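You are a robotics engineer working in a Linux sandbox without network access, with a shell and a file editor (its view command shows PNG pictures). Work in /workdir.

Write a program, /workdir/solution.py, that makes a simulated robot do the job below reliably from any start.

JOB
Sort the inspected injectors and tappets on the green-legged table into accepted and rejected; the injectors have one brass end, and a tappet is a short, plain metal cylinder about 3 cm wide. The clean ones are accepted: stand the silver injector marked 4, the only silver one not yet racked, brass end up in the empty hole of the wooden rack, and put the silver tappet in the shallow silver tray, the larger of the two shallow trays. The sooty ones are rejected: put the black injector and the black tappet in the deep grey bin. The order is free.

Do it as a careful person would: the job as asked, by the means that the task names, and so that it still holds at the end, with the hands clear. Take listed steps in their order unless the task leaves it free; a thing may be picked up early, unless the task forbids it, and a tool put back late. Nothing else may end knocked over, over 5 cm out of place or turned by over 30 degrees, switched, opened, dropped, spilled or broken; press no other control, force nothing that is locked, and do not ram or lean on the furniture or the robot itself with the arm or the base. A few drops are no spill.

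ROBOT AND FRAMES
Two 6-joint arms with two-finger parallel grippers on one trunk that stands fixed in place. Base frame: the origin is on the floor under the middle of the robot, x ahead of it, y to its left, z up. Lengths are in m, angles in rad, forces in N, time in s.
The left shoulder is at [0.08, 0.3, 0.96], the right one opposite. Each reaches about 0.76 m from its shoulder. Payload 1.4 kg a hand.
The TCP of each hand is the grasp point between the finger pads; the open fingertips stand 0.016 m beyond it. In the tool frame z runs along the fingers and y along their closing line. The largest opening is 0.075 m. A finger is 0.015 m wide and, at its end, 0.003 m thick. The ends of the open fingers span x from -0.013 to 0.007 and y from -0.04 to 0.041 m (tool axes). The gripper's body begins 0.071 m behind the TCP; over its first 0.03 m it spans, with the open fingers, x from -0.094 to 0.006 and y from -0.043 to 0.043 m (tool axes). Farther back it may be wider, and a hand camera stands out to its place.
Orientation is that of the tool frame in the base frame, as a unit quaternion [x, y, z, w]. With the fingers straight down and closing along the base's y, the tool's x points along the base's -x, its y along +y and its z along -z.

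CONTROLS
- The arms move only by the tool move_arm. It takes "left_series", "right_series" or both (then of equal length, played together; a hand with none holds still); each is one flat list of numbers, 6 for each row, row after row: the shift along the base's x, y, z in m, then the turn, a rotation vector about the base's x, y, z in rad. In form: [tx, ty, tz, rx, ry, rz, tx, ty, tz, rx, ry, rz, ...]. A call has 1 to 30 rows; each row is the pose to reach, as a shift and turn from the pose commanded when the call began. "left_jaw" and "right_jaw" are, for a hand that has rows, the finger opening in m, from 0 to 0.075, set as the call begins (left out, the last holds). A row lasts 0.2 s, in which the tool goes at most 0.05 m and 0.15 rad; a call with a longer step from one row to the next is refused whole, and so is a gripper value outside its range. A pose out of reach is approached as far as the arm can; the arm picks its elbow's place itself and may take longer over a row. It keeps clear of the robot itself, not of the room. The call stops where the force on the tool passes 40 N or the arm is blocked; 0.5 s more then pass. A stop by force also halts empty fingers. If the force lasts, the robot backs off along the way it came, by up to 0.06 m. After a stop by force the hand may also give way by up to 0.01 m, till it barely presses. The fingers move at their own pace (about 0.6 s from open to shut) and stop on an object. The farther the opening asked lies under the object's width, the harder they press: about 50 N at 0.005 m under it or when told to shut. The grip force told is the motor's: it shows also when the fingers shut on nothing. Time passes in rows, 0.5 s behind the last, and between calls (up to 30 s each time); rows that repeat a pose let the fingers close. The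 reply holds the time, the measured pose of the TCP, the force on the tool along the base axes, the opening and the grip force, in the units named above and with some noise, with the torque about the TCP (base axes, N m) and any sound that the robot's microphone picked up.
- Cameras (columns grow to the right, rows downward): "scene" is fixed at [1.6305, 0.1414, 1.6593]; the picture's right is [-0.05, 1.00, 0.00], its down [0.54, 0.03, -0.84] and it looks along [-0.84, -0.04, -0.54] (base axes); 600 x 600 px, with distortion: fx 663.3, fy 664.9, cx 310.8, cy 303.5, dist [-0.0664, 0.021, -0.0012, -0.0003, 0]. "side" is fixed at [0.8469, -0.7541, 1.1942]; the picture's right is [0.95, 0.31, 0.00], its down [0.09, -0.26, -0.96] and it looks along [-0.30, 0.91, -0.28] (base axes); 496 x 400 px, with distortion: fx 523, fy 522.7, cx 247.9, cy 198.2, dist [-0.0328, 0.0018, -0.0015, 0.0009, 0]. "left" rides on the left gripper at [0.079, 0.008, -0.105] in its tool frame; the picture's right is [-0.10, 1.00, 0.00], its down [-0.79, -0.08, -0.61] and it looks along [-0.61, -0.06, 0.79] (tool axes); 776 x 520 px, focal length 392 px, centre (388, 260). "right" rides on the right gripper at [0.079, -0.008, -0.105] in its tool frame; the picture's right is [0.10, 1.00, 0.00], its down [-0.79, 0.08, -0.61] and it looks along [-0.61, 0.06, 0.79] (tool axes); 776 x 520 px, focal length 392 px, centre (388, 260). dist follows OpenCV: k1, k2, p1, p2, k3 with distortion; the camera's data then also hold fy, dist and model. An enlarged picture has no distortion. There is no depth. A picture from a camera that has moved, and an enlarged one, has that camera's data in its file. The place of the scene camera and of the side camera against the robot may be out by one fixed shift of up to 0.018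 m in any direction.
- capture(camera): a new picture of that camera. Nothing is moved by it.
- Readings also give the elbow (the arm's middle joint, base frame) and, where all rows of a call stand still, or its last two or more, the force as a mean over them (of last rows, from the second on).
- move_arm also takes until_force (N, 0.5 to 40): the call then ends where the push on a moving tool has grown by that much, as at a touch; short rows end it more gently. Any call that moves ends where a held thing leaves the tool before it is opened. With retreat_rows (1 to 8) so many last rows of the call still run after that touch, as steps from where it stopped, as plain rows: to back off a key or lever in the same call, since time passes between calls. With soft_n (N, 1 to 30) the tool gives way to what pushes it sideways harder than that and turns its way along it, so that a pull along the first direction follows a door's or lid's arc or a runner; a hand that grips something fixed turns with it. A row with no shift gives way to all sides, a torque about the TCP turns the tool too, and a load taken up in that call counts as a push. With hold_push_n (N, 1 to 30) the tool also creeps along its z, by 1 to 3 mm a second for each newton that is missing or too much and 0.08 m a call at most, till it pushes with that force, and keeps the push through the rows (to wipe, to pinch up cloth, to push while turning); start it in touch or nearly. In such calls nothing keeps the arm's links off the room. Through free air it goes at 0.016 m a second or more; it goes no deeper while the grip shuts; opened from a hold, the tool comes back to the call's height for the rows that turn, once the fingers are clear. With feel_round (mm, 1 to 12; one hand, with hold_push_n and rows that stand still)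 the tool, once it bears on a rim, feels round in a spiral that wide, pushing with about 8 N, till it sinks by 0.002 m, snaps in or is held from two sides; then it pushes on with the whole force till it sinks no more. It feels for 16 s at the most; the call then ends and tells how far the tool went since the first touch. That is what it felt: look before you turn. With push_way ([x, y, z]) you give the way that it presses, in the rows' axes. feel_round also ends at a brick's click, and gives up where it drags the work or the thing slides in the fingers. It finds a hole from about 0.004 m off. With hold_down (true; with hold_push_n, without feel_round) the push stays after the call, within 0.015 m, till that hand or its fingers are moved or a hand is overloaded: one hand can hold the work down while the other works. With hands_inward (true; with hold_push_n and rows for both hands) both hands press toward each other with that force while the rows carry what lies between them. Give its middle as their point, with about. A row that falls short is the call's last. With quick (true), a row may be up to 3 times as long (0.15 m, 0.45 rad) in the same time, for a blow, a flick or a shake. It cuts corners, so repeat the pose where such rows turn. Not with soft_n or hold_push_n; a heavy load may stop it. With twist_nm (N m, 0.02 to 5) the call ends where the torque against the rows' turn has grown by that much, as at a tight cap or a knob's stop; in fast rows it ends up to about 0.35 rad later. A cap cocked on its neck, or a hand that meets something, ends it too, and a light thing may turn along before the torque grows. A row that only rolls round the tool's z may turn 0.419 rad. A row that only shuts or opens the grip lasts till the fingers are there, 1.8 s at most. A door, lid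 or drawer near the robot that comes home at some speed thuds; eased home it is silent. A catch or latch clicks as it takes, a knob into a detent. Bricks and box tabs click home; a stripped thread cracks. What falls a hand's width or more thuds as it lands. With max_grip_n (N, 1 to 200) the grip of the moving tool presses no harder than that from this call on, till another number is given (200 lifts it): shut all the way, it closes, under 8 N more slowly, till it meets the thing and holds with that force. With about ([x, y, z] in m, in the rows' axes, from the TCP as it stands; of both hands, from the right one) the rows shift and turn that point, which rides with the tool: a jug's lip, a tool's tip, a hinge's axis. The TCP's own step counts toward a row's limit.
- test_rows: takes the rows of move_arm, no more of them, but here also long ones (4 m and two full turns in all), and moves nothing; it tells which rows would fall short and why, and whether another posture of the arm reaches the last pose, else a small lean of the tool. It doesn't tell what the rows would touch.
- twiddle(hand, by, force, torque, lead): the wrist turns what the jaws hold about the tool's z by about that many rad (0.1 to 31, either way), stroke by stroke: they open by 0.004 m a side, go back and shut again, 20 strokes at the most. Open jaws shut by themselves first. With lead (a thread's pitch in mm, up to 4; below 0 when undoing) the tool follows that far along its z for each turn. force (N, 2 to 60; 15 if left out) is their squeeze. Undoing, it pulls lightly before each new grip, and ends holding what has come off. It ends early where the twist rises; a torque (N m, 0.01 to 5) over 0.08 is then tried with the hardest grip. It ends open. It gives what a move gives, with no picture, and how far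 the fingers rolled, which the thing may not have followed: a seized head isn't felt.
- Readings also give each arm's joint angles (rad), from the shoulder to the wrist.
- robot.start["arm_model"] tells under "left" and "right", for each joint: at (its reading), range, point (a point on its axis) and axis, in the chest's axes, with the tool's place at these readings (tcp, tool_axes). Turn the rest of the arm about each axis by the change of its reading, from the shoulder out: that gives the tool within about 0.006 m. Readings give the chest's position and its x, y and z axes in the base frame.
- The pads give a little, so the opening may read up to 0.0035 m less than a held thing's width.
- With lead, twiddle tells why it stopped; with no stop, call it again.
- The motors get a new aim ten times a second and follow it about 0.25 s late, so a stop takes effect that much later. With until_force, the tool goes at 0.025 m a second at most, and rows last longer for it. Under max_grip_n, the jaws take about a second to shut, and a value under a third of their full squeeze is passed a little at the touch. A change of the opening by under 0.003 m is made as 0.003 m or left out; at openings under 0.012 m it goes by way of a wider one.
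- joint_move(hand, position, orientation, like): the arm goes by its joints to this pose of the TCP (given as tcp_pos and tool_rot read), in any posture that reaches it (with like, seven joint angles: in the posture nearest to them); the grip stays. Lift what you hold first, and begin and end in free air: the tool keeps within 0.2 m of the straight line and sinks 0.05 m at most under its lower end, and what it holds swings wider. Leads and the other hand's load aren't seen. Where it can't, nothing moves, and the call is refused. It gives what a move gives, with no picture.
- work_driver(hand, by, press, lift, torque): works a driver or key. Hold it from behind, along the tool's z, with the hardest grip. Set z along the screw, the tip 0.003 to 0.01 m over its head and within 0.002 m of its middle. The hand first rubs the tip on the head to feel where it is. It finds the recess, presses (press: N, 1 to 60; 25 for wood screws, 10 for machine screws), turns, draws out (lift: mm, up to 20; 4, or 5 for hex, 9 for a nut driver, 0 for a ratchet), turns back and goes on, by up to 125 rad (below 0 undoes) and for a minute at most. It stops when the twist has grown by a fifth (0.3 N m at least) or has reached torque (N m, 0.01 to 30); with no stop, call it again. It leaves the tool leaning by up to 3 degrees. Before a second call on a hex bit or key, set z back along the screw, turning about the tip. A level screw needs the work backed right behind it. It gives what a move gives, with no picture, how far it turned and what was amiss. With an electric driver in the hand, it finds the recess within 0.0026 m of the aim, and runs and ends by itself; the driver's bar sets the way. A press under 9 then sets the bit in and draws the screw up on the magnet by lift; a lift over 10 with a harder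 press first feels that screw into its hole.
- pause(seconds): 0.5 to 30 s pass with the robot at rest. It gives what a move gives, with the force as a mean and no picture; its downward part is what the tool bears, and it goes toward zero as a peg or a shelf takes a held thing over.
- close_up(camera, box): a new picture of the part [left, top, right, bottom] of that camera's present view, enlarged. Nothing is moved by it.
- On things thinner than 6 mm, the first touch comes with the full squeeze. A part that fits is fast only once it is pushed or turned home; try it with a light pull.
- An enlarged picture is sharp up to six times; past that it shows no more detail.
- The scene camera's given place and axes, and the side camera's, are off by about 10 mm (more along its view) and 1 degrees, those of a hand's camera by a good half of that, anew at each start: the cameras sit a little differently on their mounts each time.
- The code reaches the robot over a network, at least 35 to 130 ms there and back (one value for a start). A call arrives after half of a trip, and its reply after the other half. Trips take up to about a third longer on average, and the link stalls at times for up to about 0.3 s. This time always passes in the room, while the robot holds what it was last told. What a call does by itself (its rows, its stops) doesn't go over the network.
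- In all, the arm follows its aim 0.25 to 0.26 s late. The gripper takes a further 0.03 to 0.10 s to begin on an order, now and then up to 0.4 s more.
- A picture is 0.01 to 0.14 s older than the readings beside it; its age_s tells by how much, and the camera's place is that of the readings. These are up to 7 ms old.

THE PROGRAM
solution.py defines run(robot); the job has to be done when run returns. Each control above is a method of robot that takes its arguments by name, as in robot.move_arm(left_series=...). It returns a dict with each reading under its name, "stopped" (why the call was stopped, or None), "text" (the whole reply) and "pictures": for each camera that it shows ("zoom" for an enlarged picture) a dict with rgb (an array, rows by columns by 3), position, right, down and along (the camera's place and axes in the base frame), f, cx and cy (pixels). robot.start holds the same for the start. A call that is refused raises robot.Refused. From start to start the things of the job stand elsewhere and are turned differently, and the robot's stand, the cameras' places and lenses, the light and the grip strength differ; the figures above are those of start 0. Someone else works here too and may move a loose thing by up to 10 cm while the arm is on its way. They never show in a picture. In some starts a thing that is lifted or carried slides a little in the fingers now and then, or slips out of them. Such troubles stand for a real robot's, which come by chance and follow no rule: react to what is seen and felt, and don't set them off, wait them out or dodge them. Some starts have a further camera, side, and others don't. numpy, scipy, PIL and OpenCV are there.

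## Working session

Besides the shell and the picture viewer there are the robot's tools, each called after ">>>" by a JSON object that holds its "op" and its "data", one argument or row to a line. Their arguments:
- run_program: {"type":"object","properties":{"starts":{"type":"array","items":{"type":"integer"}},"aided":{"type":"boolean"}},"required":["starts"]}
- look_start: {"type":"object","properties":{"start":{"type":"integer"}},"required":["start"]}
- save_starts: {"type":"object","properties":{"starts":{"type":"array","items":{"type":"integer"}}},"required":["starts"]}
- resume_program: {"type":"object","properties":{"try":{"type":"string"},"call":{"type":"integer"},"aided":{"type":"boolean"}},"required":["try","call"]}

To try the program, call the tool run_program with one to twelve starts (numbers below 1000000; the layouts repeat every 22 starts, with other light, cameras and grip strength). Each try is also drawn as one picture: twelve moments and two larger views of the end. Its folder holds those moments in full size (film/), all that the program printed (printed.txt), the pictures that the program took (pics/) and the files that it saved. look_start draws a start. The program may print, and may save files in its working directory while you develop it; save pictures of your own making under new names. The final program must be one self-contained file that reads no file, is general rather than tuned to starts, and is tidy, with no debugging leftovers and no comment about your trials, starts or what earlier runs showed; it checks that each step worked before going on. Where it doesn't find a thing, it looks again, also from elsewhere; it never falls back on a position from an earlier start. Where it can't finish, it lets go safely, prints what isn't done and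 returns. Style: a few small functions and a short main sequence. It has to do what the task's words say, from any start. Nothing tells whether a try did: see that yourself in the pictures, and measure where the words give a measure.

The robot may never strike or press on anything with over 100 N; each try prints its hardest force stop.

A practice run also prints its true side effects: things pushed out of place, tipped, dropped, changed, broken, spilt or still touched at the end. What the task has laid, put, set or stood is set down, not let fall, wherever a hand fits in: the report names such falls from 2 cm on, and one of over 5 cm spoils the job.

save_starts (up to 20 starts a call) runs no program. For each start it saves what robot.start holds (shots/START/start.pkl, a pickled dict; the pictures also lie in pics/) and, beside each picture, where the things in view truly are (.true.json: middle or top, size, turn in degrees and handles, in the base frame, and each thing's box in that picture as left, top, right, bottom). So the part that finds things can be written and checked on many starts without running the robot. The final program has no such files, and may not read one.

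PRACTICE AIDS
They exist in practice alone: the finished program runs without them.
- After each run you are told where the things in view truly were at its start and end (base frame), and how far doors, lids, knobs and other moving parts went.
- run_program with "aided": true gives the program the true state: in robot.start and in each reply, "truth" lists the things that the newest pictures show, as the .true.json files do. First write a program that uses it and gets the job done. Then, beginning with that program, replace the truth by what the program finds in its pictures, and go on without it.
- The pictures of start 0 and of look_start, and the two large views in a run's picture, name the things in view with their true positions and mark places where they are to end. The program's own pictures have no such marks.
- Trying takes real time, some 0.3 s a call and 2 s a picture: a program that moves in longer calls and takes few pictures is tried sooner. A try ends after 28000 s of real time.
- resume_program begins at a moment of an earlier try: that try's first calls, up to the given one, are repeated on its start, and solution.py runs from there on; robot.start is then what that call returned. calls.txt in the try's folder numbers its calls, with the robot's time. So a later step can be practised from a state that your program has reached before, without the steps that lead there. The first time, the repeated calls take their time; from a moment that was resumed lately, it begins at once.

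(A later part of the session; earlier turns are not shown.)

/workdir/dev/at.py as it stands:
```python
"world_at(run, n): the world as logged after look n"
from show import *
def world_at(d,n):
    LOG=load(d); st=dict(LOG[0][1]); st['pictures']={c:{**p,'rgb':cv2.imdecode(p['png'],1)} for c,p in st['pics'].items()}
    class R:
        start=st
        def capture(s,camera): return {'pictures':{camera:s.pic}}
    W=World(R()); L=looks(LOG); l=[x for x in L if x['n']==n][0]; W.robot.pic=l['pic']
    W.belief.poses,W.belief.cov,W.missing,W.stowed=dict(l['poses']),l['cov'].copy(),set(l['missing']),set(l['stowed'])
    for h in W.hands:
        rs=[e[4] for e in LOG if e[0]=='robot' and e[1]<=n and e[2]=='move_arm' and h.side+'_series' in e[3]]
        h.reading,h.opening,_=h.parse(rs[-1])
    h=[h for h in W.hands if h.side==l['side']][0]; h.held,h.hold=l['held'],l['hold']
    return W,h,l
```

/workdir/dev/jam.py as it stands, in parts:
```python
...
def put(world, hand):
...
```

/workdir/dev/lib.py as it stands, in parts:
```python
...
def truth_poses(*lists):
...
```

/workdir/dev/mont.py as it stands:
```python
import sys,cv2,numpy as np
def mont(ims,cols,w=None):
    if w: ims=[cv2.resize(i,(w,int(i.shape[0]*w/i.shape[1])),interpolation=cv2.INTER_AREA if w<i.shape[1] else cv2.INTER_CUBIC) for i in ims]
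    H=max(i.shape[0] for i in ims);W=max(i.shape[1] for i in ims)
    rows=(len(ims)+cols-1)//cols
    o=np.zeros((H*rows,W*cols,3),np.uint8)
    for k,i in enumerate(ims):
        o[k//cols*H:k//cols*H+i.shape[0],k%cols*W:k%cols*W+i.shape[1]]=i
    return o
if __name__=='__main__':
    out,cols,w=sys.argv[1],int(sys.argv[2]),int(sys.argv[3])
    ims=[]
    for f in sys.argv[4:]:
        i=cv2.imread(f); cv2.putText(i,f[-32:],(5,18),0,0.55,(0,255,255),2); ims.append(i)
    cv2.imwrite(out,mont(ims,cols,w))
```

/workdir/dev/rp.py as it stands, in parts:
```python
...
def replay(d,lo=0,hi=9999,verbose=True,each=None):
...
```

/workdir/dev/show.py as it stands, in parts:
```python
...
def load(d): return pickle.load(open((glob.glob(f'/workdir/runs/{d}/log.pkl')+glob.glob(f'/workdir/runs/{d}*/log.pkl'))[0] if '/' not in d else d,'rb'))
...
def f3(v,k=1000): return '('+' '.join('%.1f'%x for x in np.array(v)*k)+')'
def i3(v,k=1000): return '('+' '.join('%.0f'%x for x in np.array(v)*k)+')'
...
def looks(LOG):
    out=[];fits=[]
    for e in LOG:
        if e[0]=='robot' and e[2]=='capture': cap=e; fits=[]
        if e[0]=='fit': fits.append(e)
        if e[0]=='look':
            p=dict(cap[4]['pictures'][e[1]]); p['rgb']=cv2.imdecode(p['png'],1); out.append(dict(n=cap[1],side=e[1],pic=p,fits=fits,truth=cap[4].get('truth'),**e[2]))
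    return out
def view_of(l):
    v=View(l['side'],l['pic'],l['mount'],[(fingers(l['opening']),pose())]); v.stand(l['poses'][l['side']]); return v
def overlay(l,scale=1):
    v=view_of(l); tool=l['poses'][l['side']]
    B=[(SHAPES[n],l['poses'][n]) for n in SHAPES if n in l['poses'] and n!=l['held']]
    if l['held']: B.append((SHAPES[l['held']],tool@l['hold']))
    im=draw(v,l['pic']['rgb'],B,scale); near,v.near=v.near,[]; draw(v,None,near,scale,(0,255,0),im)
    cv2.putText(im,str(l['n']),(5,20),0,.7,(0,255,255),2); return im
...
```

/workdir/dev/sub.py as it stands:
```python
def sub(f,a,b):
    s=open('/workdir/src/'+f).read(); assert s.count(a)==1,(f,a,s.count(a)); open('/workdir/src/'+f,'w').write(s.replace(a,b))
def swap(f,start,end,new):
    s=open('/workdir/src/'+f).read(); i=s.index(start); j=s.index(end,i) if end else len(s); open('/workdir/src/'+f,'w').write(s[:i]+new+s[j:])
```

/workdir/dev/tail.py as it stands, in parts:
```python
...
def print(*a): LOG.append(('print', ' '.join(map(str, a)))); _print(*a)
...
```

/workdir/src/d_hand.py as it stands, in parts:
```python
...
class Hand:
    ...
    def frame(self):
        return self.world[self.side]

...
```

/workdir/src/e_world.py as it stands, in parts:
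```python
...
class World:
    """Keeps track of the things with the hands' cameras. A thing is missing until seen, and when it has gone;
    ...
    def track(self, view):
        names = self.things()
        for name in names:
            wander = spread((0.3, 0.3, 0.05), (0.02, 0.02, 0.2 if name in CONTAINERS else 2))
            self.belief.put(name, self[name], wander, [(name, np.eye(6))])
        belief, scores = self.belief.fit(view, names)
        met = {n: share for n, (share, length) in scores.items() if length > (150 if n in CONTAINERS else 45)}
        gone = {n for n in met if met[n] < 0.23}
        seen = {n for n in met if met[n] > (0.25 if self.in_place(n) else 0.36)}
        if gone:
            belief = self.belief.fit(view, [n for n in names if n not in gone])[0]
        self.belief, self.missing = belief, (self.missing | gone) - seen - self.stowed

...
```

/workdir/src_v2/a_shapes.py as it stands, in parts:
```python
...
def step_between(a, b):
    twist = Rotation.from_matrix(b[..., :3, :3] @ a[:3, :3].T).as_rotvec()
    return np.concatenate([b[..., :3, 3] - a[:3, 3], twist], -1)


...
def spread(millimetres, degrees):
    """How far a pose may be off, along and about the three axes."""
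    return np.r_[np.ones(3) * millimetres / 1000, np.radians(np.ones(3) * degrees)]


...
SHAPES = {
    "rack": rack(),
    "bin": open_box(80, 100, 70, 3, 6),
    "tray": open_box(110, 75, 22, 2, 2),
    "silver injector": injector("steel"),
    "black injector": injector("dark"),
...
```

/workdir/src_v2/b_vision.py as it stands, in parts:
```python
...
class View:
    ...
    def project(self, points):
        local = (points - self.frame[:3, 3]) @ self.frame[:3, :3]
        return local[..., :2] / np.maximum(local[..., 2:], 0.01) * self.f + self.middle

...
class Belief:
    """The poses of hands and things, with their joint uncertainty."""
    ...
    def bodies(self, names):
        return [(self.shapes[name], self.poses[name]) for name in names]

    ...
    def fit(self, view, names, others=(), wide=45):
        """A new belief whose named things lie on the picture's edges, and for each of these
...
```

```bash
cd /workdir/dev; cat lib.py b4.py; python show.py 012_start2 s 0 60; cat ../runs/012_start2/printed.txt
```

```text
import sys,pickle,glob,json,time,os
os.environ['OMP_NUM_THREADS']=os.environ['OPENBLAS_NUM_THREADS']='1'
sys.path.insert(0,'/workdir/dev')
from mont import mont
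for _f in sorted(glob.glob('/workdir/src/[a-y]_*.py')): exec(compile(open(_f).read(),_f,'exec'))
np.set_printoptions(linewidth=200,suppress=True,precision=1)
NAMES={'diesel injector':'silver injector','sooty injector':'black injector','bucket tappet':'silver tappet','sooty tappet':'black tappet','parts bin':'bin','tappet tray':'tray','injector rack':'rack'}
def truth_poses(*lists):
    o={}
    for L in lists:
      for t in L or []:
        if t['name']=='injector rack fourth hole' and 'rack' not in o: o['rack']=pose([t['top'][0],t['top'][1]+.072,.85],turn([0,0,-np.pi/2]))
        if t['name'] not in NAMES or (t['name']=='diesel injector' and t['centre'][2]>0.905): continue
        n=NAMES[t['name']];c=np.array(t['centre']);y=np.radians(t['yaw'])
        if n=='black injector':
            R=turn([0,0,y])@turn([0,np.radians(85.2),0]); o[n]=pose(np.r_[c[:2],.8627]+R[:,2]*.0165,R)
        elif n=='silver injector': o[n]=pose([c[0],c[1],.919],turn([0,0,y+np.pi/2]))
        else: o[n]=pose([c[0],c[1],.85+.0123*('tappet' in n)],turn([0,0,y]))
    return o
def draw(view,rgb,bodies,scale=1,col=(0,0,255),im=None):
    if im is None: im=cv2.resize(np.ascontiguousarray((255*(rgb[:375,:,::-1]/255)**.7).astype(np.uint8)),None,fx=scale,fy=scale,interpolation=cv2.INTER_CUBIC)
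    if bodies:
        p,_,_=view.outline(bodies,spacing=3/scale)
        for u in (view.project(p)+.5)*scale-.5: cv2.circle(im,(int(round(u[0])),int(round(u[1]))),0,col,-1)
    return im
"the survey sequence on the bench pictures"
from b1 import *
from b0 import start_of
def one(s):
    X=[x for x in BENCH if x['s']==s]; LOG=load('009_start%d'%s); st=start_of(LOG); txt=[]; t0=time.time()
    class R:
        start=st
        def capture(s,camera): return {'pictures':{camera:s.pic}}
    r=R(); W=World(r); H={h.side:h for h in W.hands}; it=iter(X); s0=World.search; found=[]
    def search(w,v,name):
        was=name in w.missing; sc=s0(w,v,name)
        if was and name not in w.missing:
            e=pxerr(v,x,name,w[v.side],w[name]); v.stand(w[v.side]); found.append('%s%d%s'%(AB[name],sc*100,'' if e<2.5 else '!!%dpx'%e))
    World.search=search
    for e in LOG:
        if e[0]!='robot': continue
        if e[2]=='move_arm': H['left' if 'left_series' in e[3] else 'right'].follow(e[4])
        if e[2]=='capture':
            x=next(it); r.pic={**x['pic'],'rgb':cv2.imdecode(x['pic']['png'],1)}; before=set(W.missing); found.clear(); W.look(H[x['side']])
            txt.append(x['side'][0]+'['+' '.join(found+['-'+AB[n] for n in W.missing-before])+']')
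    World.search=s0
    G=x['T']['rack']@np.linalg.inv(W['rack']) if 'rack' in W.things() else pose()
    err=max(np.linalg.norm((G@W[n])[:3,3]-x['T'][n][:3,3]) for n in W.things())*1000
    return '%2d '%s+''.join(txt)+' maxerr %.0f'%err+(' MISSING '+str(W.missing) if W.missing else '')+' %ds'%(time.time()-t0)
if __name__=='__main__':
    for o in Pool(2).imap(one,[int(a) for a in sys.argv[1:]] or sorted({x['s'] for x in BENCH})): print(o,flush=True)
3 r (449 -166 1099) d(0 0 0) 0.0  MISS BI,SI,BT
6 l (455 163 1103) d(-5 4 -4) 3.2 ra66/518 bi58/544 tr77/334 ST64/144 MISS BI
8 r (460 -162 1106) d(1 -1 -1) 0.3 ra61/436 bi62/567 tr67/267 SI53/106 ST67/145 BT24/15 MISS BI
10 l (461 159 1112) d(-1 -0 -0) 0.3 ra65/540 bi60/536 tr85/208 SI45/115 ST61/83 BT42/57 MISS BI
12 r (403 -209 1096) d(1 0 1) 1.1 ra59/388 bi65/448 tr64/162 SI54/90 ST67/129 
12    plan_place r SI 5.2 (683 -22 925) 3,67,0
12    plan_pick r SI 5.3 (584 -40 919) 20,68,0
12    plan_place l SI 7.5 (683 -23 925) -3,75,0
12    plan_pick l SI 11.3 (584 -40 919) -37,74,0
12 == pick ['right', 'silver injector']
13   jaw 0.062 -> 0.0619 0.1 
15 r (500 -76 974) d(3 -4 -2) 0.8 ra50/519 bi63/456 tr57/349 SI32/166 ST48/184 BT45/34 
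17 r (535 -56 939) d(-3 2 -1) 0.6 ra50/575 bi47/326 tr60/286 SI52/230 ST68/213 BT43/36 
19 r (566 -50 928) d(1 0 -0) 0.2 ra59/548 bi54/371 tr77/212 SI54/276 ST67/216 BT59/31 
21 r (585 -41 920) d(0 -0 0) 0.1 ra62/601 bi54/398 tr72/237 SI57/313 ST62/156 BT56/24 
23   jaw 0.0 -> 0.0263 59.1 
26 r (581 -43 942) d(-0 -2 -2) 0.4 ra57/704 bi62/224 tr68/256 ST58/141 BT39/21 hold(-2.7 0.1 -1.2) a-110.6 m31,60,60/272 
26 == put ['right']
26    plan_place r SI 8.1 (680 -26 922) -7,69,0
26    plan_place r SI 5.1 (680 -26 925) 4,65,0
29 PRINT TEST bias [0.5 3.5]
30 r (674 -19 1003) d(-5 6 -1) 0.4 ra41/264 bi71/236 hold(-2.7 0.1 -1.2) a-110.6 m53,57,60/286 
32 r (680 -19 976) d(1 2 -2) 0.5 ra17/553 bi59/361 hold(-2.7 0.1 -1.2) a-110.6 m55,61,62/286 MISS ra
32 PRINT the rack is not where it was
32 == put ['right']
36 r (459 -165 1111) d(-0 -3 5) 1.2 ra63/471 bi59/491 tr64/256 ST64/154 hold(-2.7 0.1 -1.2) a-110.6 m62,65,66/286 
36    plan_place r SI 7.7 (681 -26 922) -6,68,0
36    plan_place r SI 5.2 (681 -25 925) 4,66,0
38 PRINT TEST bias [0.5 3.5]
39 r (683 -22 1004) d(-0 2 -5) 0.9 ra54/204 bi63/221 hold(-2.7 0.1 -1.2) a-110.6 m54,60,60/285 
41 r (682 -22 980) d(-0 -1 0) 0.4 ra15/479 bi65/350 hold(-2.7 0.1 -1.2) a-110.6 m54,59,62/286 MISS ra
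41 PRINT the rack is not where it was
41 == put ['right']
45 r (460 -160 1117) d(1 -0 4) 1.2 ra61/469 bi59/476 tr68/265 ST65/153 BT7/8 hold(-2.7 0.1 -1.2) a-110.6 m62,64,64/286 
45    plan_place r SI 7.9 (681 -26 922) -6,68,0
45    plan_place r SI 5.2 (681 -25 925) 4,66,0
47 PRINT TEST bias [0.5 3.5]
48 r (679 -26 996) d(-3 0 -4) 0.7 ra46/292 bi75/281 hold(-2.7 0.1 -1.2) a-110.6 m51,53,57/286 
52 r (682 -21 978) d(0 2 -1) 0.1 ra15/493 bi50/353 hold(-2.7 0.1 -1.2) a-110.7 m53,57,60/285 MISS ra
52 PRINT the rack is not where it was
52 == put ['right']
56 r (460 -161 1116) d(3 -0 5) 0.6 ra61/463 bi59/483 tr68/272 ST66/148 BT28/17 hold(-2.7 0.1 -1.2) a-110.6 m62,62,65/286 
56    plan_place r SI 7.7 (682 -24 922) -2,69,0
56    plan_place r SI 5.2 (682 -24 925) 0,68,0
58 PRINT TEST bias [0.5 3.5]
59 r (680 -25 994) d(-3 -1 -4) 0.5 ra50/354 bi62/280 hold(-2.7 0.1 -1.2) a-110.6 m52,56,60/285 
TEST bias [0.5 3.5]
the rack is not where it was
TEST bias [0.5 3.5]
the rack is not where it was
TEST bias [0.5 3.5]
the rack is not where it was
TEST bias [0.5 3.5]
the right arm was stopped: stopped in row 2 (right hand): it sank and bears again, or is held from two sides; the commanded pose is now the measured one
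TEST bias [0.5 3.5]
the right arm does not get to its place
TEST bias [0.5 3.5]
the rack is not where it was
TEST bias [0.5 3.5]
the right arm does not get to its place
TEST bias [0.5 3.5]
the right arm does not get to its place
TEST bias [0.5 3.5]
the right arm does not get to its place
TEST bias [0.5 3.5]
the rack is not where it was
TEST bias [0.5 3.5]
TEST elbow 5 0.665
silver injector: in the rack
black injector: in the bin
NOT DONE: black tappet into the bin (could not be put there)
silver tappet: in the tray
```

```bash
cd /workdir/dev; python - <<'E'
from show import *
LOG=load('012_start2'); L={l['n']:l for l in looks(LOG)}
ims=[overlay(L[n],2)[:, 300:1300] for n in (30,32,41,52)]
cv2.imwrite('/workdir/out/m.png',mont(ims,2,900))
E
```

```text
(no output)
```

View /workdir/out/m.png

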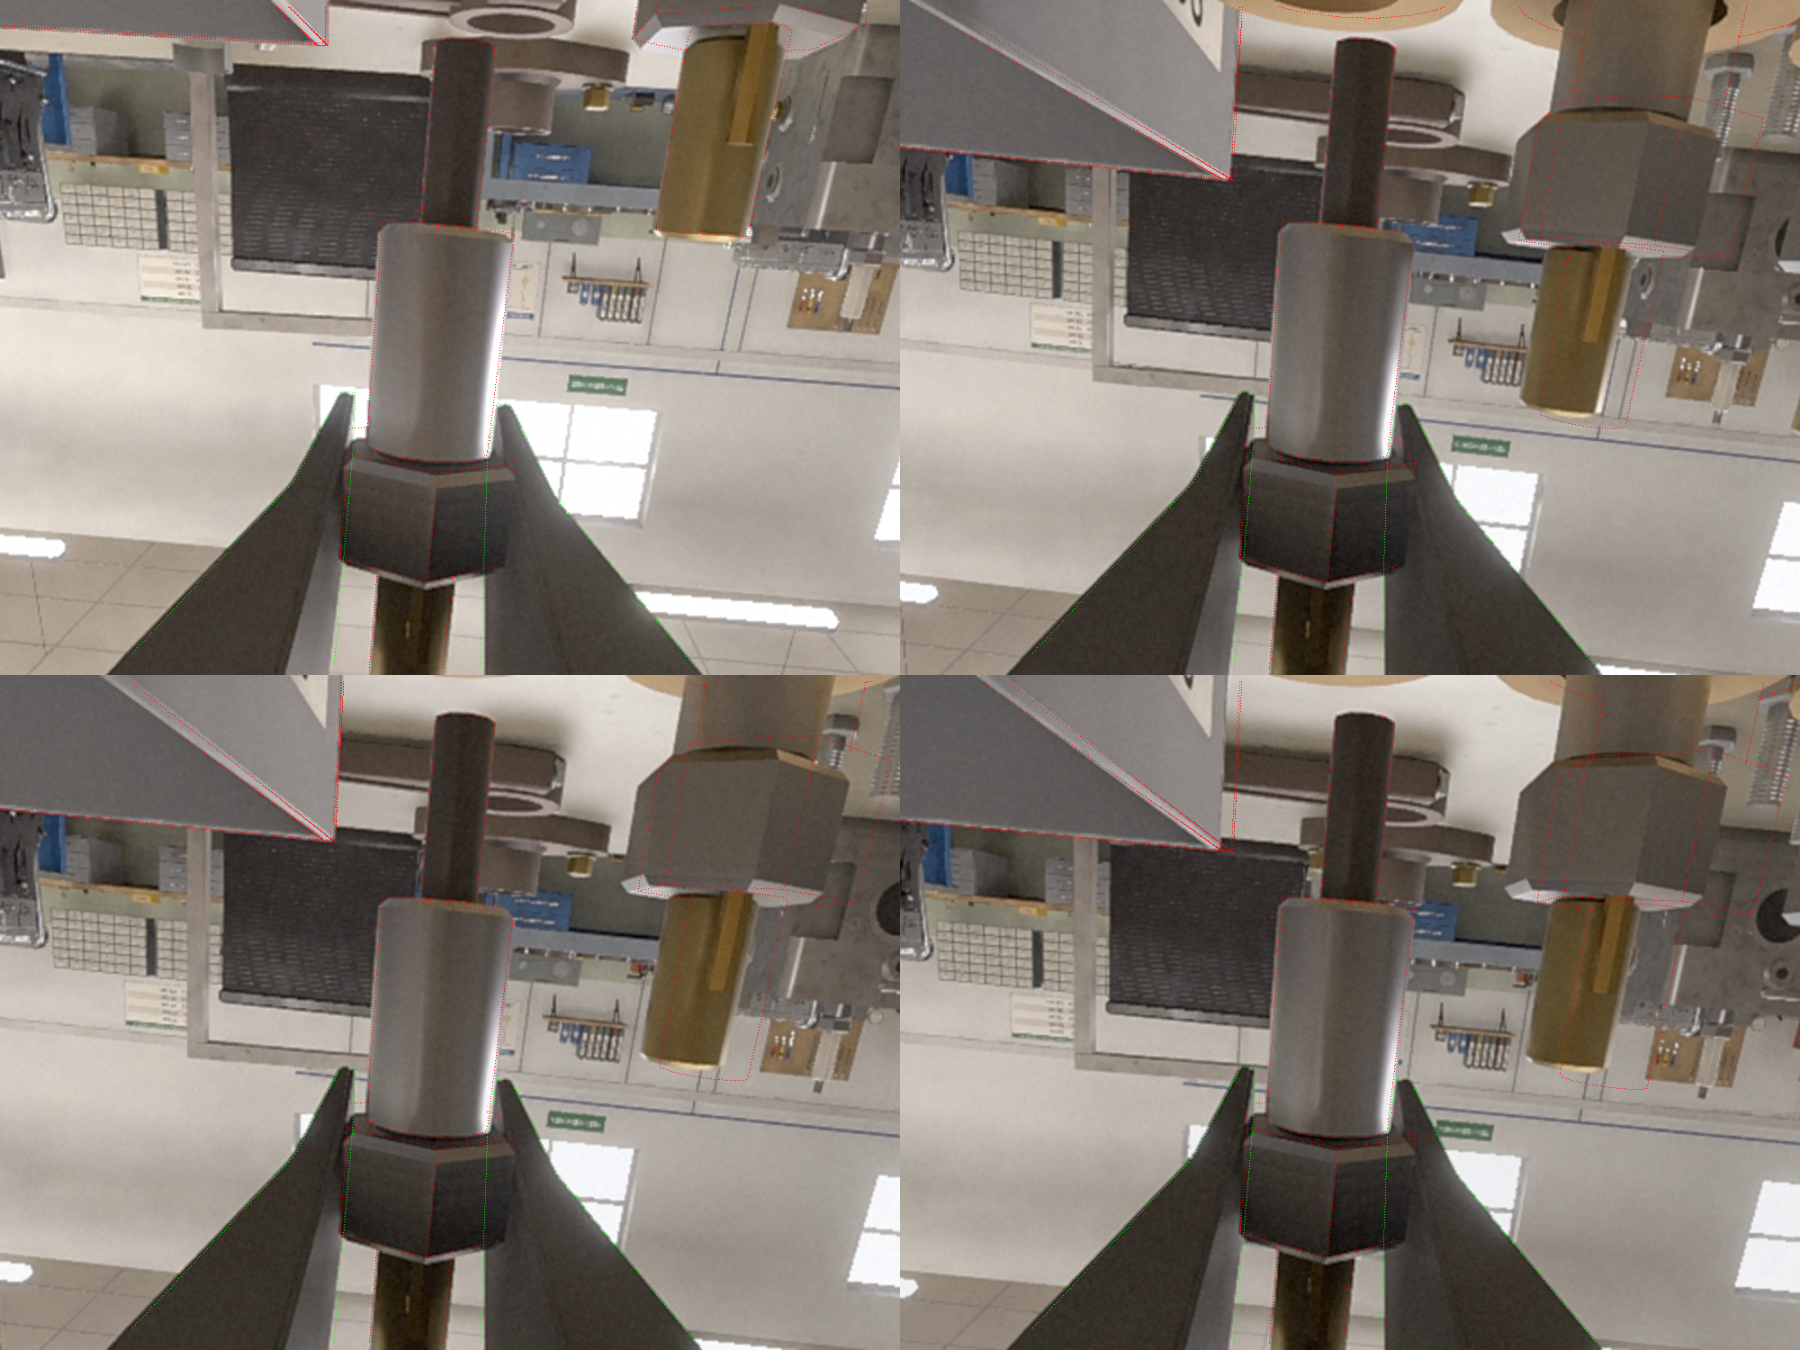

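```bash
cd /workdir/dev; cat > u1.py <<'E'
from at import *
d='012_start2'
T=truth_poses(json.load(open(glob.glob('/workdir/shots/2/pics/*scene.true.json')[0])) if 0 else None)
print(glob.glob('/workdir/shots/2/*'),glob.glob('/workdir/shots/2/pics/*'))
for n in (26,30,32,39,41,52):
    W,h,l=world_at(d,n); v=view_of(l); v.riders.append((SHAPES[h.held],h.hold))
    rel=np.linalg.inv(W['rack'])@W['bin']
    print(n,'tool',f3(h.frame[:3,3]),'rack',f3(W['rack'][:3,3]),'bin in rack',f3(rel[:3,3]),'%.1f'%np.degrees(np.arctan2(rel[1,0],rel[0,0])))
    for names in (['rack'],['bin'],['rack','bin']):
      for sl in (2,6):
        b=copy.copy(W.belief); b.put(h.side,h.frame,spread(sl,sl/3),[(h.side,np.eye(6))])
        b2,sc=b.fit(v,names,b.bodies([x for x in ('rack','bin') if x not in names]))
        s=step_between(h.frame,b2.poses[h.side]); print('   ',names,sl,f3(s[:3]),f3(s[3:],57.3),{k:'%d/%d'%(x[0]*100,x[1]) for k,x in sc.items()})
E
python u1.py
```

```text
['/workdir/shots/2/start.pkl', '/workdir/shots/2/pics'] ['/workdir/shots/2/pics/000_scene.png', '/workdir/shots/2/pics/000_left.json', '/workdir/shots/2/pics/000_left.png', '/workdir/shots/2/pics/000_side.true.json', '/workdir/shots/2/pics/000_scene.json', '/workdir/shots/2/pics/000_scene.true.json', '/workdir/shots/2/pics/000_right.true.json', '/workdir/shots/2/pics/000_right.png', '/workdir/shots/2/pics/000_left.true.json', '/workdir/shots/2/pics/000_side.json', '/workdir/shots/2/pics/000_right.json', '/workdir/shots/2/pics/000_side.png']
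26 tool (581.1 -42.9 942.1) rack (681.5 46.2 849.9) bin in rack (206.1 26.1 0.1) 90.1
    ['rack'] 2 (-0.7 -0.1 -0.1) (0.1 -0.1 -0.1) {'rack': '59/702'}
    ['rack'] 6 (-1.8 0.2 -0.7) (0.1 -0.5 -0.4) {'rack': '59/694'}
    ['bin'] 2 (0.1 -0.4 -0.2) (0.4 -0.0 0.0) {'bin': '58/226'}
    ['bin'] 6 (0.1 -0.6 -0.3) (0.6 -0.6 0.2) {'bin': '59/225'}
    ['rack', 'bin'] 2 (-0.3 -0.3 -0.5) (0.3 -0.0 -0.0) {'rack': '57/697', 'bin': '57/227'}
    ['rack', 'bin'] 6 (-1.4 -0.3 -1.5) (0.2 -0.8 -0.1) {'rack': '57/690', 'bin': '51/226'}
30 tool (674.5 -19.3 1003.5) rack (681.9 45.0 849.9) bin in rack (205.7 26.1 0.2) 90.2
    ['rack'] 2 (-2.4 -0.4 -1.0) (-0.1 0.2 0.4) {'rack': '52/284'}
    ['rack'] 6 (-3.4 -0.4 -1.0) (-0.2 -0.1 -0.0) {'rack': '51/285'}
    ['bin'] 2 (-0.0 -0.0 0.0) (-0.0 0.0 0.0) {'bin': '71/234'}
    ['bin'] 6 (-0.0 -0.2 0.0) (-0.0 0.0 0.1) {'bin': '70/236'}
    ['rack', 'bin'] 2 (-3.0 -0.3 -0.9) (-0.3 -0.3 0.3) {'rack': '51/280', 'bin': '69/237'}
    ['rack', 'bin'] 6 (-3.3 -0.4 -1.1) (-0.1 -0.6 0.3) {'rack': '52/281', 'bin': '71/235'}
32 tool (680.4 -18.7 976.0) rack (682.8 46.8 849.9) bin in rack (205.8 25.9 0.2) 90.2
    ['rack'] 2 (-6.3 1.8 -0.2) (-0.2 0.2 0.9) {'rack': '52/593'}
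    ['rack'] 6 (-7.3 1.8 -0.4) (-0.1 -0.3 0.8) {'rack': '54/597'}
    ['bin'] 2 (0.0 0.3 0.0) (-0.1 0.1 0.2) {'bin': '64/363'}
    ['bin'] 6 (-0.4 -0.0 -0.1) (-0.1 0.1 0.4) {'bin': '65/361'}
    ['rack', 'bin'] 2 (-7.1 1.8 0.0) (-0.3 0.2 0.5) {'rack': '52/590', 'bin': '65/353'}
    ['rack', 'bin'] 6 (-7.4 1.8 0.0) (-0.3 0.2 0.5) {'rack': '53/594', 'bin': '66/352'}
39 tool (683.2 -22.0 1003.7) rack (683.1 46.7 849.9) bin in rack (205.9 25.9 0.2) 90.1
    ['rack'] 2 (-0.0 0.1 0.4) (-0.2 0.1 0.1) {'rack': '54/200'}
    ['rack'] 6 (0.6 0.4 0.5) (-0.3 0.1 0.5) {'rack': '53/197'}
    ['bin'] 2 (-0.4 -1.9 0.2) (-0.1 0.1 -0.4) {'bin': '70/222'}
    ['bin'] 6 (-0.5 -2.2 0.1) (-0.1 0.0 -0.4) {'bin': '70/222'}
    ['rack', 'bin'] 2 (-2.4 -0.6 0.4) (-0.2 0.0 -0.7) {'rack': '50/210', 'bin': '66/219'}
    ['rack', 'bin'] 6 (-4.2 -1.0 -0.8) (-0.3 -0.6 -0.8) {'rack': '45/242', 'bin': '69/222'}
41 tool (681.5 -21.7 979.9) rack (683.0 46.4 849.9) bin in rack (205.5 25.8 0.2) 90.0
    ['rack'] 2 (-5.6 1.9 0.1) (-0.1 0.1 0.8) {'rack': '47/494'}
    ['rack'] 6 (-7.3 1.7 0.0) (-0.1 -0.3 0.1) {'rack': '50/490'}
    ['bin'] 2 (-0.1 -0.2 -0.0) (-0.0 0.0 0.0) {'bin': '67/351'}
    ['bin'] 6 (-0.5 -0.6 -0.2) (0.0 -0.1 0.3) {'bin': '68/348'}
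    ['rack', 'bin'] 2 (-6.7 1.8 0.3) (-0.2 0.1 0.2) {'rack': '50/490', 'bin': '65/341'}
    ['rack', 'bin'] 6 (-7.2 1.6 0.3) (-0.2 0.0 0.1) {'rack': '51/493', 'bin': '64/342'}
52 tool (682.3 -20.9 978.2) rack (684.0 47.7 849.9) bin in rack (205.9 25.8 0.3) 90.0
    ['rack'] 2 (-6.1 4.2 0.8) (0.0 0.2 1.0) {'rack': '50/530'}
    ['rack'] 6 (-6.6 4.2 0.8) (-0.0 -0.0 0.9) {'rack': '49/530'}
    ['bin'] 2 (0.5 1.7 0.7) (0.1 0.3 0.8) {'bin': '67/351'}
    ['bin'] 6 (-0.0 1.3 0.6) (0.1 0.3 1.1) {'bin': '68/349'}
    ['rack', 'bin'] 2 (-6.6 4.2 0.9) (-0.1 0.2 0.6) {'rack': '49/532', 'bin': '56/343'}
    ['rack', 'bin'] 6 (-6.6 4.1 1.2) (-0.2 0.5 0.8) {'rack': '47/530', 'bin': '64/343'}
```

```bash
cd /workdir/dev; cp -r ../src ../src_v3
python - <<'E'
from sub import *
sub('e_world.py','''        belief, scores = self.belief.fit(view, names)
        met = {n: share''','''        jolted = copy.copy(self.belief)
        jolted.put(view.side, self[view.side], spread(4, 1), [(view.side, np.eye(6))])
        fits = [(start, *start.fit(view, names)) for start in (self.belief, jolted)]
        meets = [sum(share * length for share, length in scores.values()) for _, _, scores in fits]
        start, belief, scores = fits[int(meets[1] > 1.08 * meets[0] + 10)]
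        met = {n: share''')
sub('e_world.py','''            belief = self.belief.fit(view, [n for n in names if n not in gone])[0]''','''            belief = start.fit(view, [n for n in names if n not in gone])[0]''')
E
cat > u2.py <<'E'
"how often does the jolted hypothesis win on replays"
from rp import *
from multiprocessing import Pool
def one(d):
    rec=[]; f0=Belief.fit; tr0=World.track; cur=[]
    def track(w,v):
        cur.clear(); f1=Belief.fit
        def fit(b,view,names,*a,**k):
            x=f1(b,view,names,*a,**k); cur.append((x[0].poses[view.side],x[1])); return x
        Belief.fit=fit; tr0(w,v); Belief.fit=f1
    World.track=track
    def each(W,h,l):
        if len(cur)>=2:
            m=[sum(a*b for a,b in c[1].values()) for c in cur[:2]]; n=[sum(b for a,b in c[1].values()) for c in cur[:2]]
            rec.append((l['n'],m,n,step_between(cur[0][0],cur[1][0]),set(W.missing),cur[0][1],cur[1][1]))
    try: replay(d,verbose=False,each=each,hi=HI.get(d,9999))
    except Exception as e: print(d,'EXC',repr(e))
    World.track=tr0
    return d,rec
HI={'012_start2':62}
if __name__=='__main__':
    out={}
    for d,rec in Pool(2).imap(one,sys.argv[1:]):
        out[d]=rec; print(d,len(rec),'looks')
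        for n,m,k,s,mis,a,b in rec:
            if m[1]>1.04*m[0]+5 or m[0]>1.1*m[1]+10: print('   ',n,'%d/%d -> %d/%d'%(m[0],k[0],m[1],k[1]),'WIN' if m[1]>1.08*m[0]+10 else '',i3(s[:3]),'%.1f'%np.degrees(np.linalg.norm(s[3:])))
    pickle.dump(out,open('/workdir/out/u2.pkl','wb'))
E
time python u2.py 012_start2 012_start19 010_start17 010_start24 010_start25 010_start27
```

```text
012_start2 21 looks
    32 319/919 -> 550/942 WIN (-8 -0 1) 0.5
    41 340/832 -> 465/834 WIN (-3 -1 1) 1.1
    52 261/846 -> 493/875 WIN (-7 3 1) 0.9
    61 343/792 -> 464/788 WIN (-3 1 0) 0.2
012_start19 44 looks
    17 760/1087 -> 642/913  (-2 1 0) 0.4
    25 449/821 -> 505/819 WIN (1 -1 0) 0.5
    54 321/871 -> 438/931 WIN (-5 3 0) 0.7
    63 230/822 -> 435/891 WIN (-6 5 0) 0.2
    75 308/797 -> 471/844 WIN (-8 4 1) 0.8
    78 532/1186 -> 620/1187 WIN (2 -0 0) 0.6
    133 194/241 -> 229/281 WIN (-3 5 -1) 0.7
    142 312/761 -> 386/821 WIN (-1 -1 2) 0.5
    152 287/492 -> 305/494  (2 0 -0) 0.3
    160 523/857 -> 595/862 WIN (-0 3 0) 0.3
010_start17 42 looks
    34 465/881 -> 494/877  (-0 -0 -0) 0.3
    73 595/811 -> 521/811  (-1 -0 -0) 0.2
    87 365/702 -> 286/597  (-1 0 -0) 0.1
    91 2/139 -> 8/313  (-4 14 5) 3.6
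    112 544/811 -> 651/813 WIN (4 -2 -0) 0.2
    139 530/822 -> 685/859 WIN (-2 -2 1) 1.4
    147 605/1138 -> 641/1160  (-2 0 1) 0.5
010_start24 41 looks
    71 392/627 -> 512/756 WIN (-6 1 0) 0.7
    104 250/493 -> 275/491  (-1 -0 0) 0.3
    135 338/512 -> 389/503 WIN (-2 -1 1) 1.0
010_start25 40 looks
    36 330/753 -> 382/760 WIN (1 1 -0) 0.4
    62 548/927 -> 580/931  (-1 -1 1) 0.2
    73 655/815 -> 515/815  (-1 1 -0) 0.5
    87 392/581 -> 515/743 WIN (-0 -0 0) 0.5
    91 277/478 -> 301/505  (-1 -0 -0) 0.2
010_start27 234 looks
    25 616/1244 -> 645/1240  (1 -0 -1) 0.4
    32 394/1041 -> 558/1113 WIN (4 4 -0) 0.5
    63 509/934 -> 542/934  (-0 0 0) 0.1
    69 621/860 -> 509/861  (2 -1 -1) 0.6
    80 474/1154 -> 499/1154  (-3 -2 1) 0.4
    116 272/571 -> 288/575  (-1 -0 1) 1.2
    126 201/338 -> 145/336  (1 2 -1) 1.2
    142 898/1600 -> 942/1596  (-0 1 -0) 0.0
    176 292/493 -> 310/496  (3 1 -0) 0.7
    187 657/1100 -> 694/1103  (-1 -0 -1) 0.5
    418 902/1522 -> 947/1521  (-0 0 0) 0.1
real	4m1.545s
user	6m22.140s
sys	0m8.050s
```

```bash
cd /workdir/dev; python - <<'E'
from at import *
W,h,l=world_at('012_start2',6)
print(f3((np.linalg.inv(W['tray'])@W['black tappet'])[:3,3]), [ (f[2]) for f in l['fits'] if list(f[2])==['black tappet']])
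T=truth_poses(json.load(open('/workdir/shots/2/pics/000_scene.true.json')))
print({k:f3(v[:3,3]) for k,v in T.items()})
im=overlay(l,3); v=view_of(l); p=(v.project(W['black tappet'][:3,3])*3).astype(int); print(p)
cv2.imwrite('/workdir/out/m.png',im[max(p[1]-250,0):p[1]+250,max(p[0]-400,0):p[0]+400])
E
```

```text
(91.2 51.3 12.5) [{'black tappet': (np.float64(0.3849535490337171), np.int64(57))}, {'black tappet': (np.float64(0.3839048426202003), np.int64(47))}, {'black tappet': (np.float64(0.34526601827369546), np.int64(53))}, {'black tappet': (np.float64(0.37755711873372394), np.int64(57))}, {'black tappet': (np.float64(0.5161315270189969), np.int64(53))}, {'black tappet': (0, 0)}]Traceback (most recent call last):
  File "<stdin>", line 4, in <module>
  File "/workdir/dev/lib.py", line 12, in truth_poses
    if t['name']=='injector rack fourth hole' and 'rack' not in o: o['rack']=pose([t['top'][0],t['top'][1]+.072,.85],turn([0,0,-np.pi/2]))
       ~^^^^^^^^
TypeError: string indices must be integers, not 'str'
```

View /workdir/out/m.png

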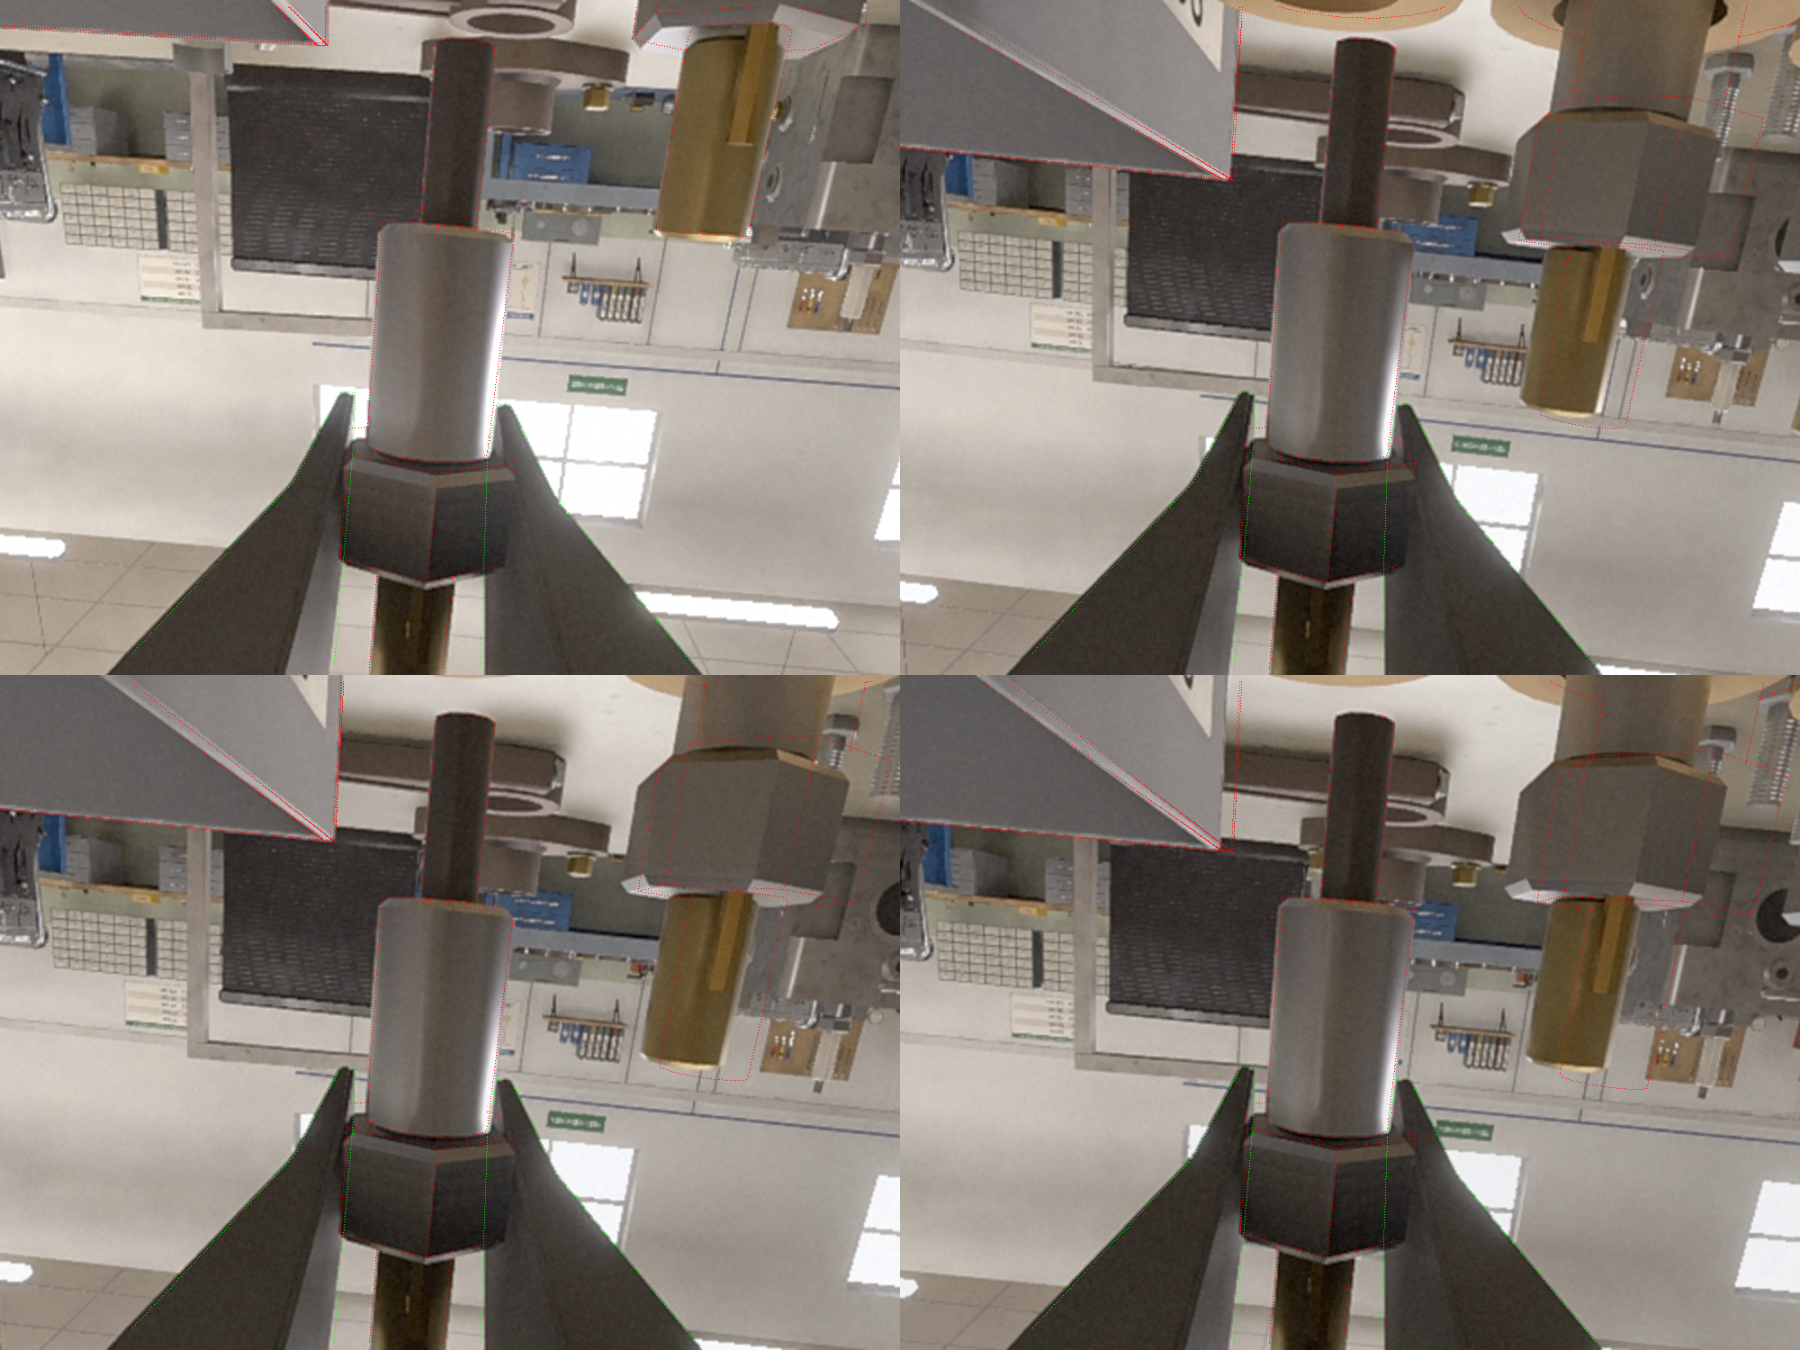

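```bash
cd /workdir/dev; diff ../src_v3/e_world.py ../src/e_world.py; cat b1.py | head -60
```

```text
80c80,84
<         belief, scores = self.belief.fit(view, names)
---
>         jolted = copy.copy(self.belief)
>         jolted.put(view.side, self[view.side], spread(4, 1), [(view.side, np.eye(6))])
>         fits = [(start, *start.fit(view, names)) for start in (self.belief, jolted)]
>         meets = [sum(share * length for share, length in scores.values()) for _, _, scores in fits]
>         start, belief, scores = fits[int(meets[1] > 1.08 * meets[0] + 10)]
85c89
<             belief = self.belief.fit(view, [n for n in names if n not in gone])[0]
---
>             belief = start.fit(view, [n for n in names if n not in gone])[0]
"containers from the prior alone"
from show import *
from multiprocessing import Pool
BENCH=pickle.load(open('/workdir/out/bench.pkl','rb'))
def fresh(x):
    W=World.__new__(World); W.belief=Belief(SHAPES); W.missing,W.tumbled,W.stowed=set(SHAPES),set(),set()
    h=Hand.__new__(Hand); h.world=W; h.side=x['side']; h.sign=1 if h.side=='left' else -1; h.base=np.array([.06,.3*h.sign,.96]); h.joints=h.side+' joints'; h.held=h.hold=None
    h.mount,h.opening,h.reading=x['mount'],x['opening'],x['reading']; W.hands=[h]
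    W.belief.put(h.joints,pose(),np.array([0.02,0.025,0.03,0.045,0.045,0.045])); W.belief.put(h.side,h.reading,spread(3,1),[(h.joints,h.jacobian(h.reading))])
    v=View(h.side,{**x['pic'],'rgb':cv2.imdecode(x['pic']['png'],1)},h.mount,[(fingers(h.opening),pose())]); return W,h,v
def pxerr(v,x,name,tool,F):
    c=corners(SHAPES[name]); v.stand(tool); a=v.project(apply(F,c)); v.stand(x['tool']); b=v.project(apply(x['T'][name],c))
    k=((b>0)&(b<v.size)).all(1)
    return np.linalg.norm(a[None]-b[k,None],axis=2).min(1).mean() if k.sum()>3 else 99
def one(x):
    out=[]
    for name in CONTAINERS:
        W,h,v=fresh(x); t=time.time(); sc=W.search(v,name); v.stand(x['tool'])
        vis=v.shows(apply(x['T'][name],edge_dots(SHAPES[name])),[]).mean()
        out.append((name,vis,sc,pxerr(v,x,name,h.frame,W[name]) if name in W.belief.poses else -1,np.degrees(np.linalg.norm(step_between(h.frame,x['tool'])[3:])),time.time()-t))
    return out
if __name__=='__main__':
    X=[x for x in BENCH if x['k']<2]; R=Pool(2).map(one,X)
    for j,name in enumerate(CONTAINERS):
        r=[(x,o[j]) for x,o in zip(X,R)]; good=[o[2] for x,o in r if 0<=o[3]<3]
        print(name,'good',len(good),'of',sum(o[1]>.7 for x,o in r),'scores',i3(np.percentile(good,[0,10,50]),100),'t%.1f'%np.mean([o[5] for x,o in r]),'rot err',np.percentile([o[4] for x,o in r if 0<=o[3]<3],[50,90,100]))
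        print('  wrong',' '.join('%d%s%d:v%d/s%d/%dpx'%(x['s'],x['side'][0],x['k'],o[1]*100,o[2]*100,o[3]) for x,o in r if o[3]>=3))
        print('  missed',' '.join('%d%s%d:v%d'%(x['s'],x['side'][0],x['k'],o[1]*100) for x,o in r if o[3]<0 and o[1]>.7))
```

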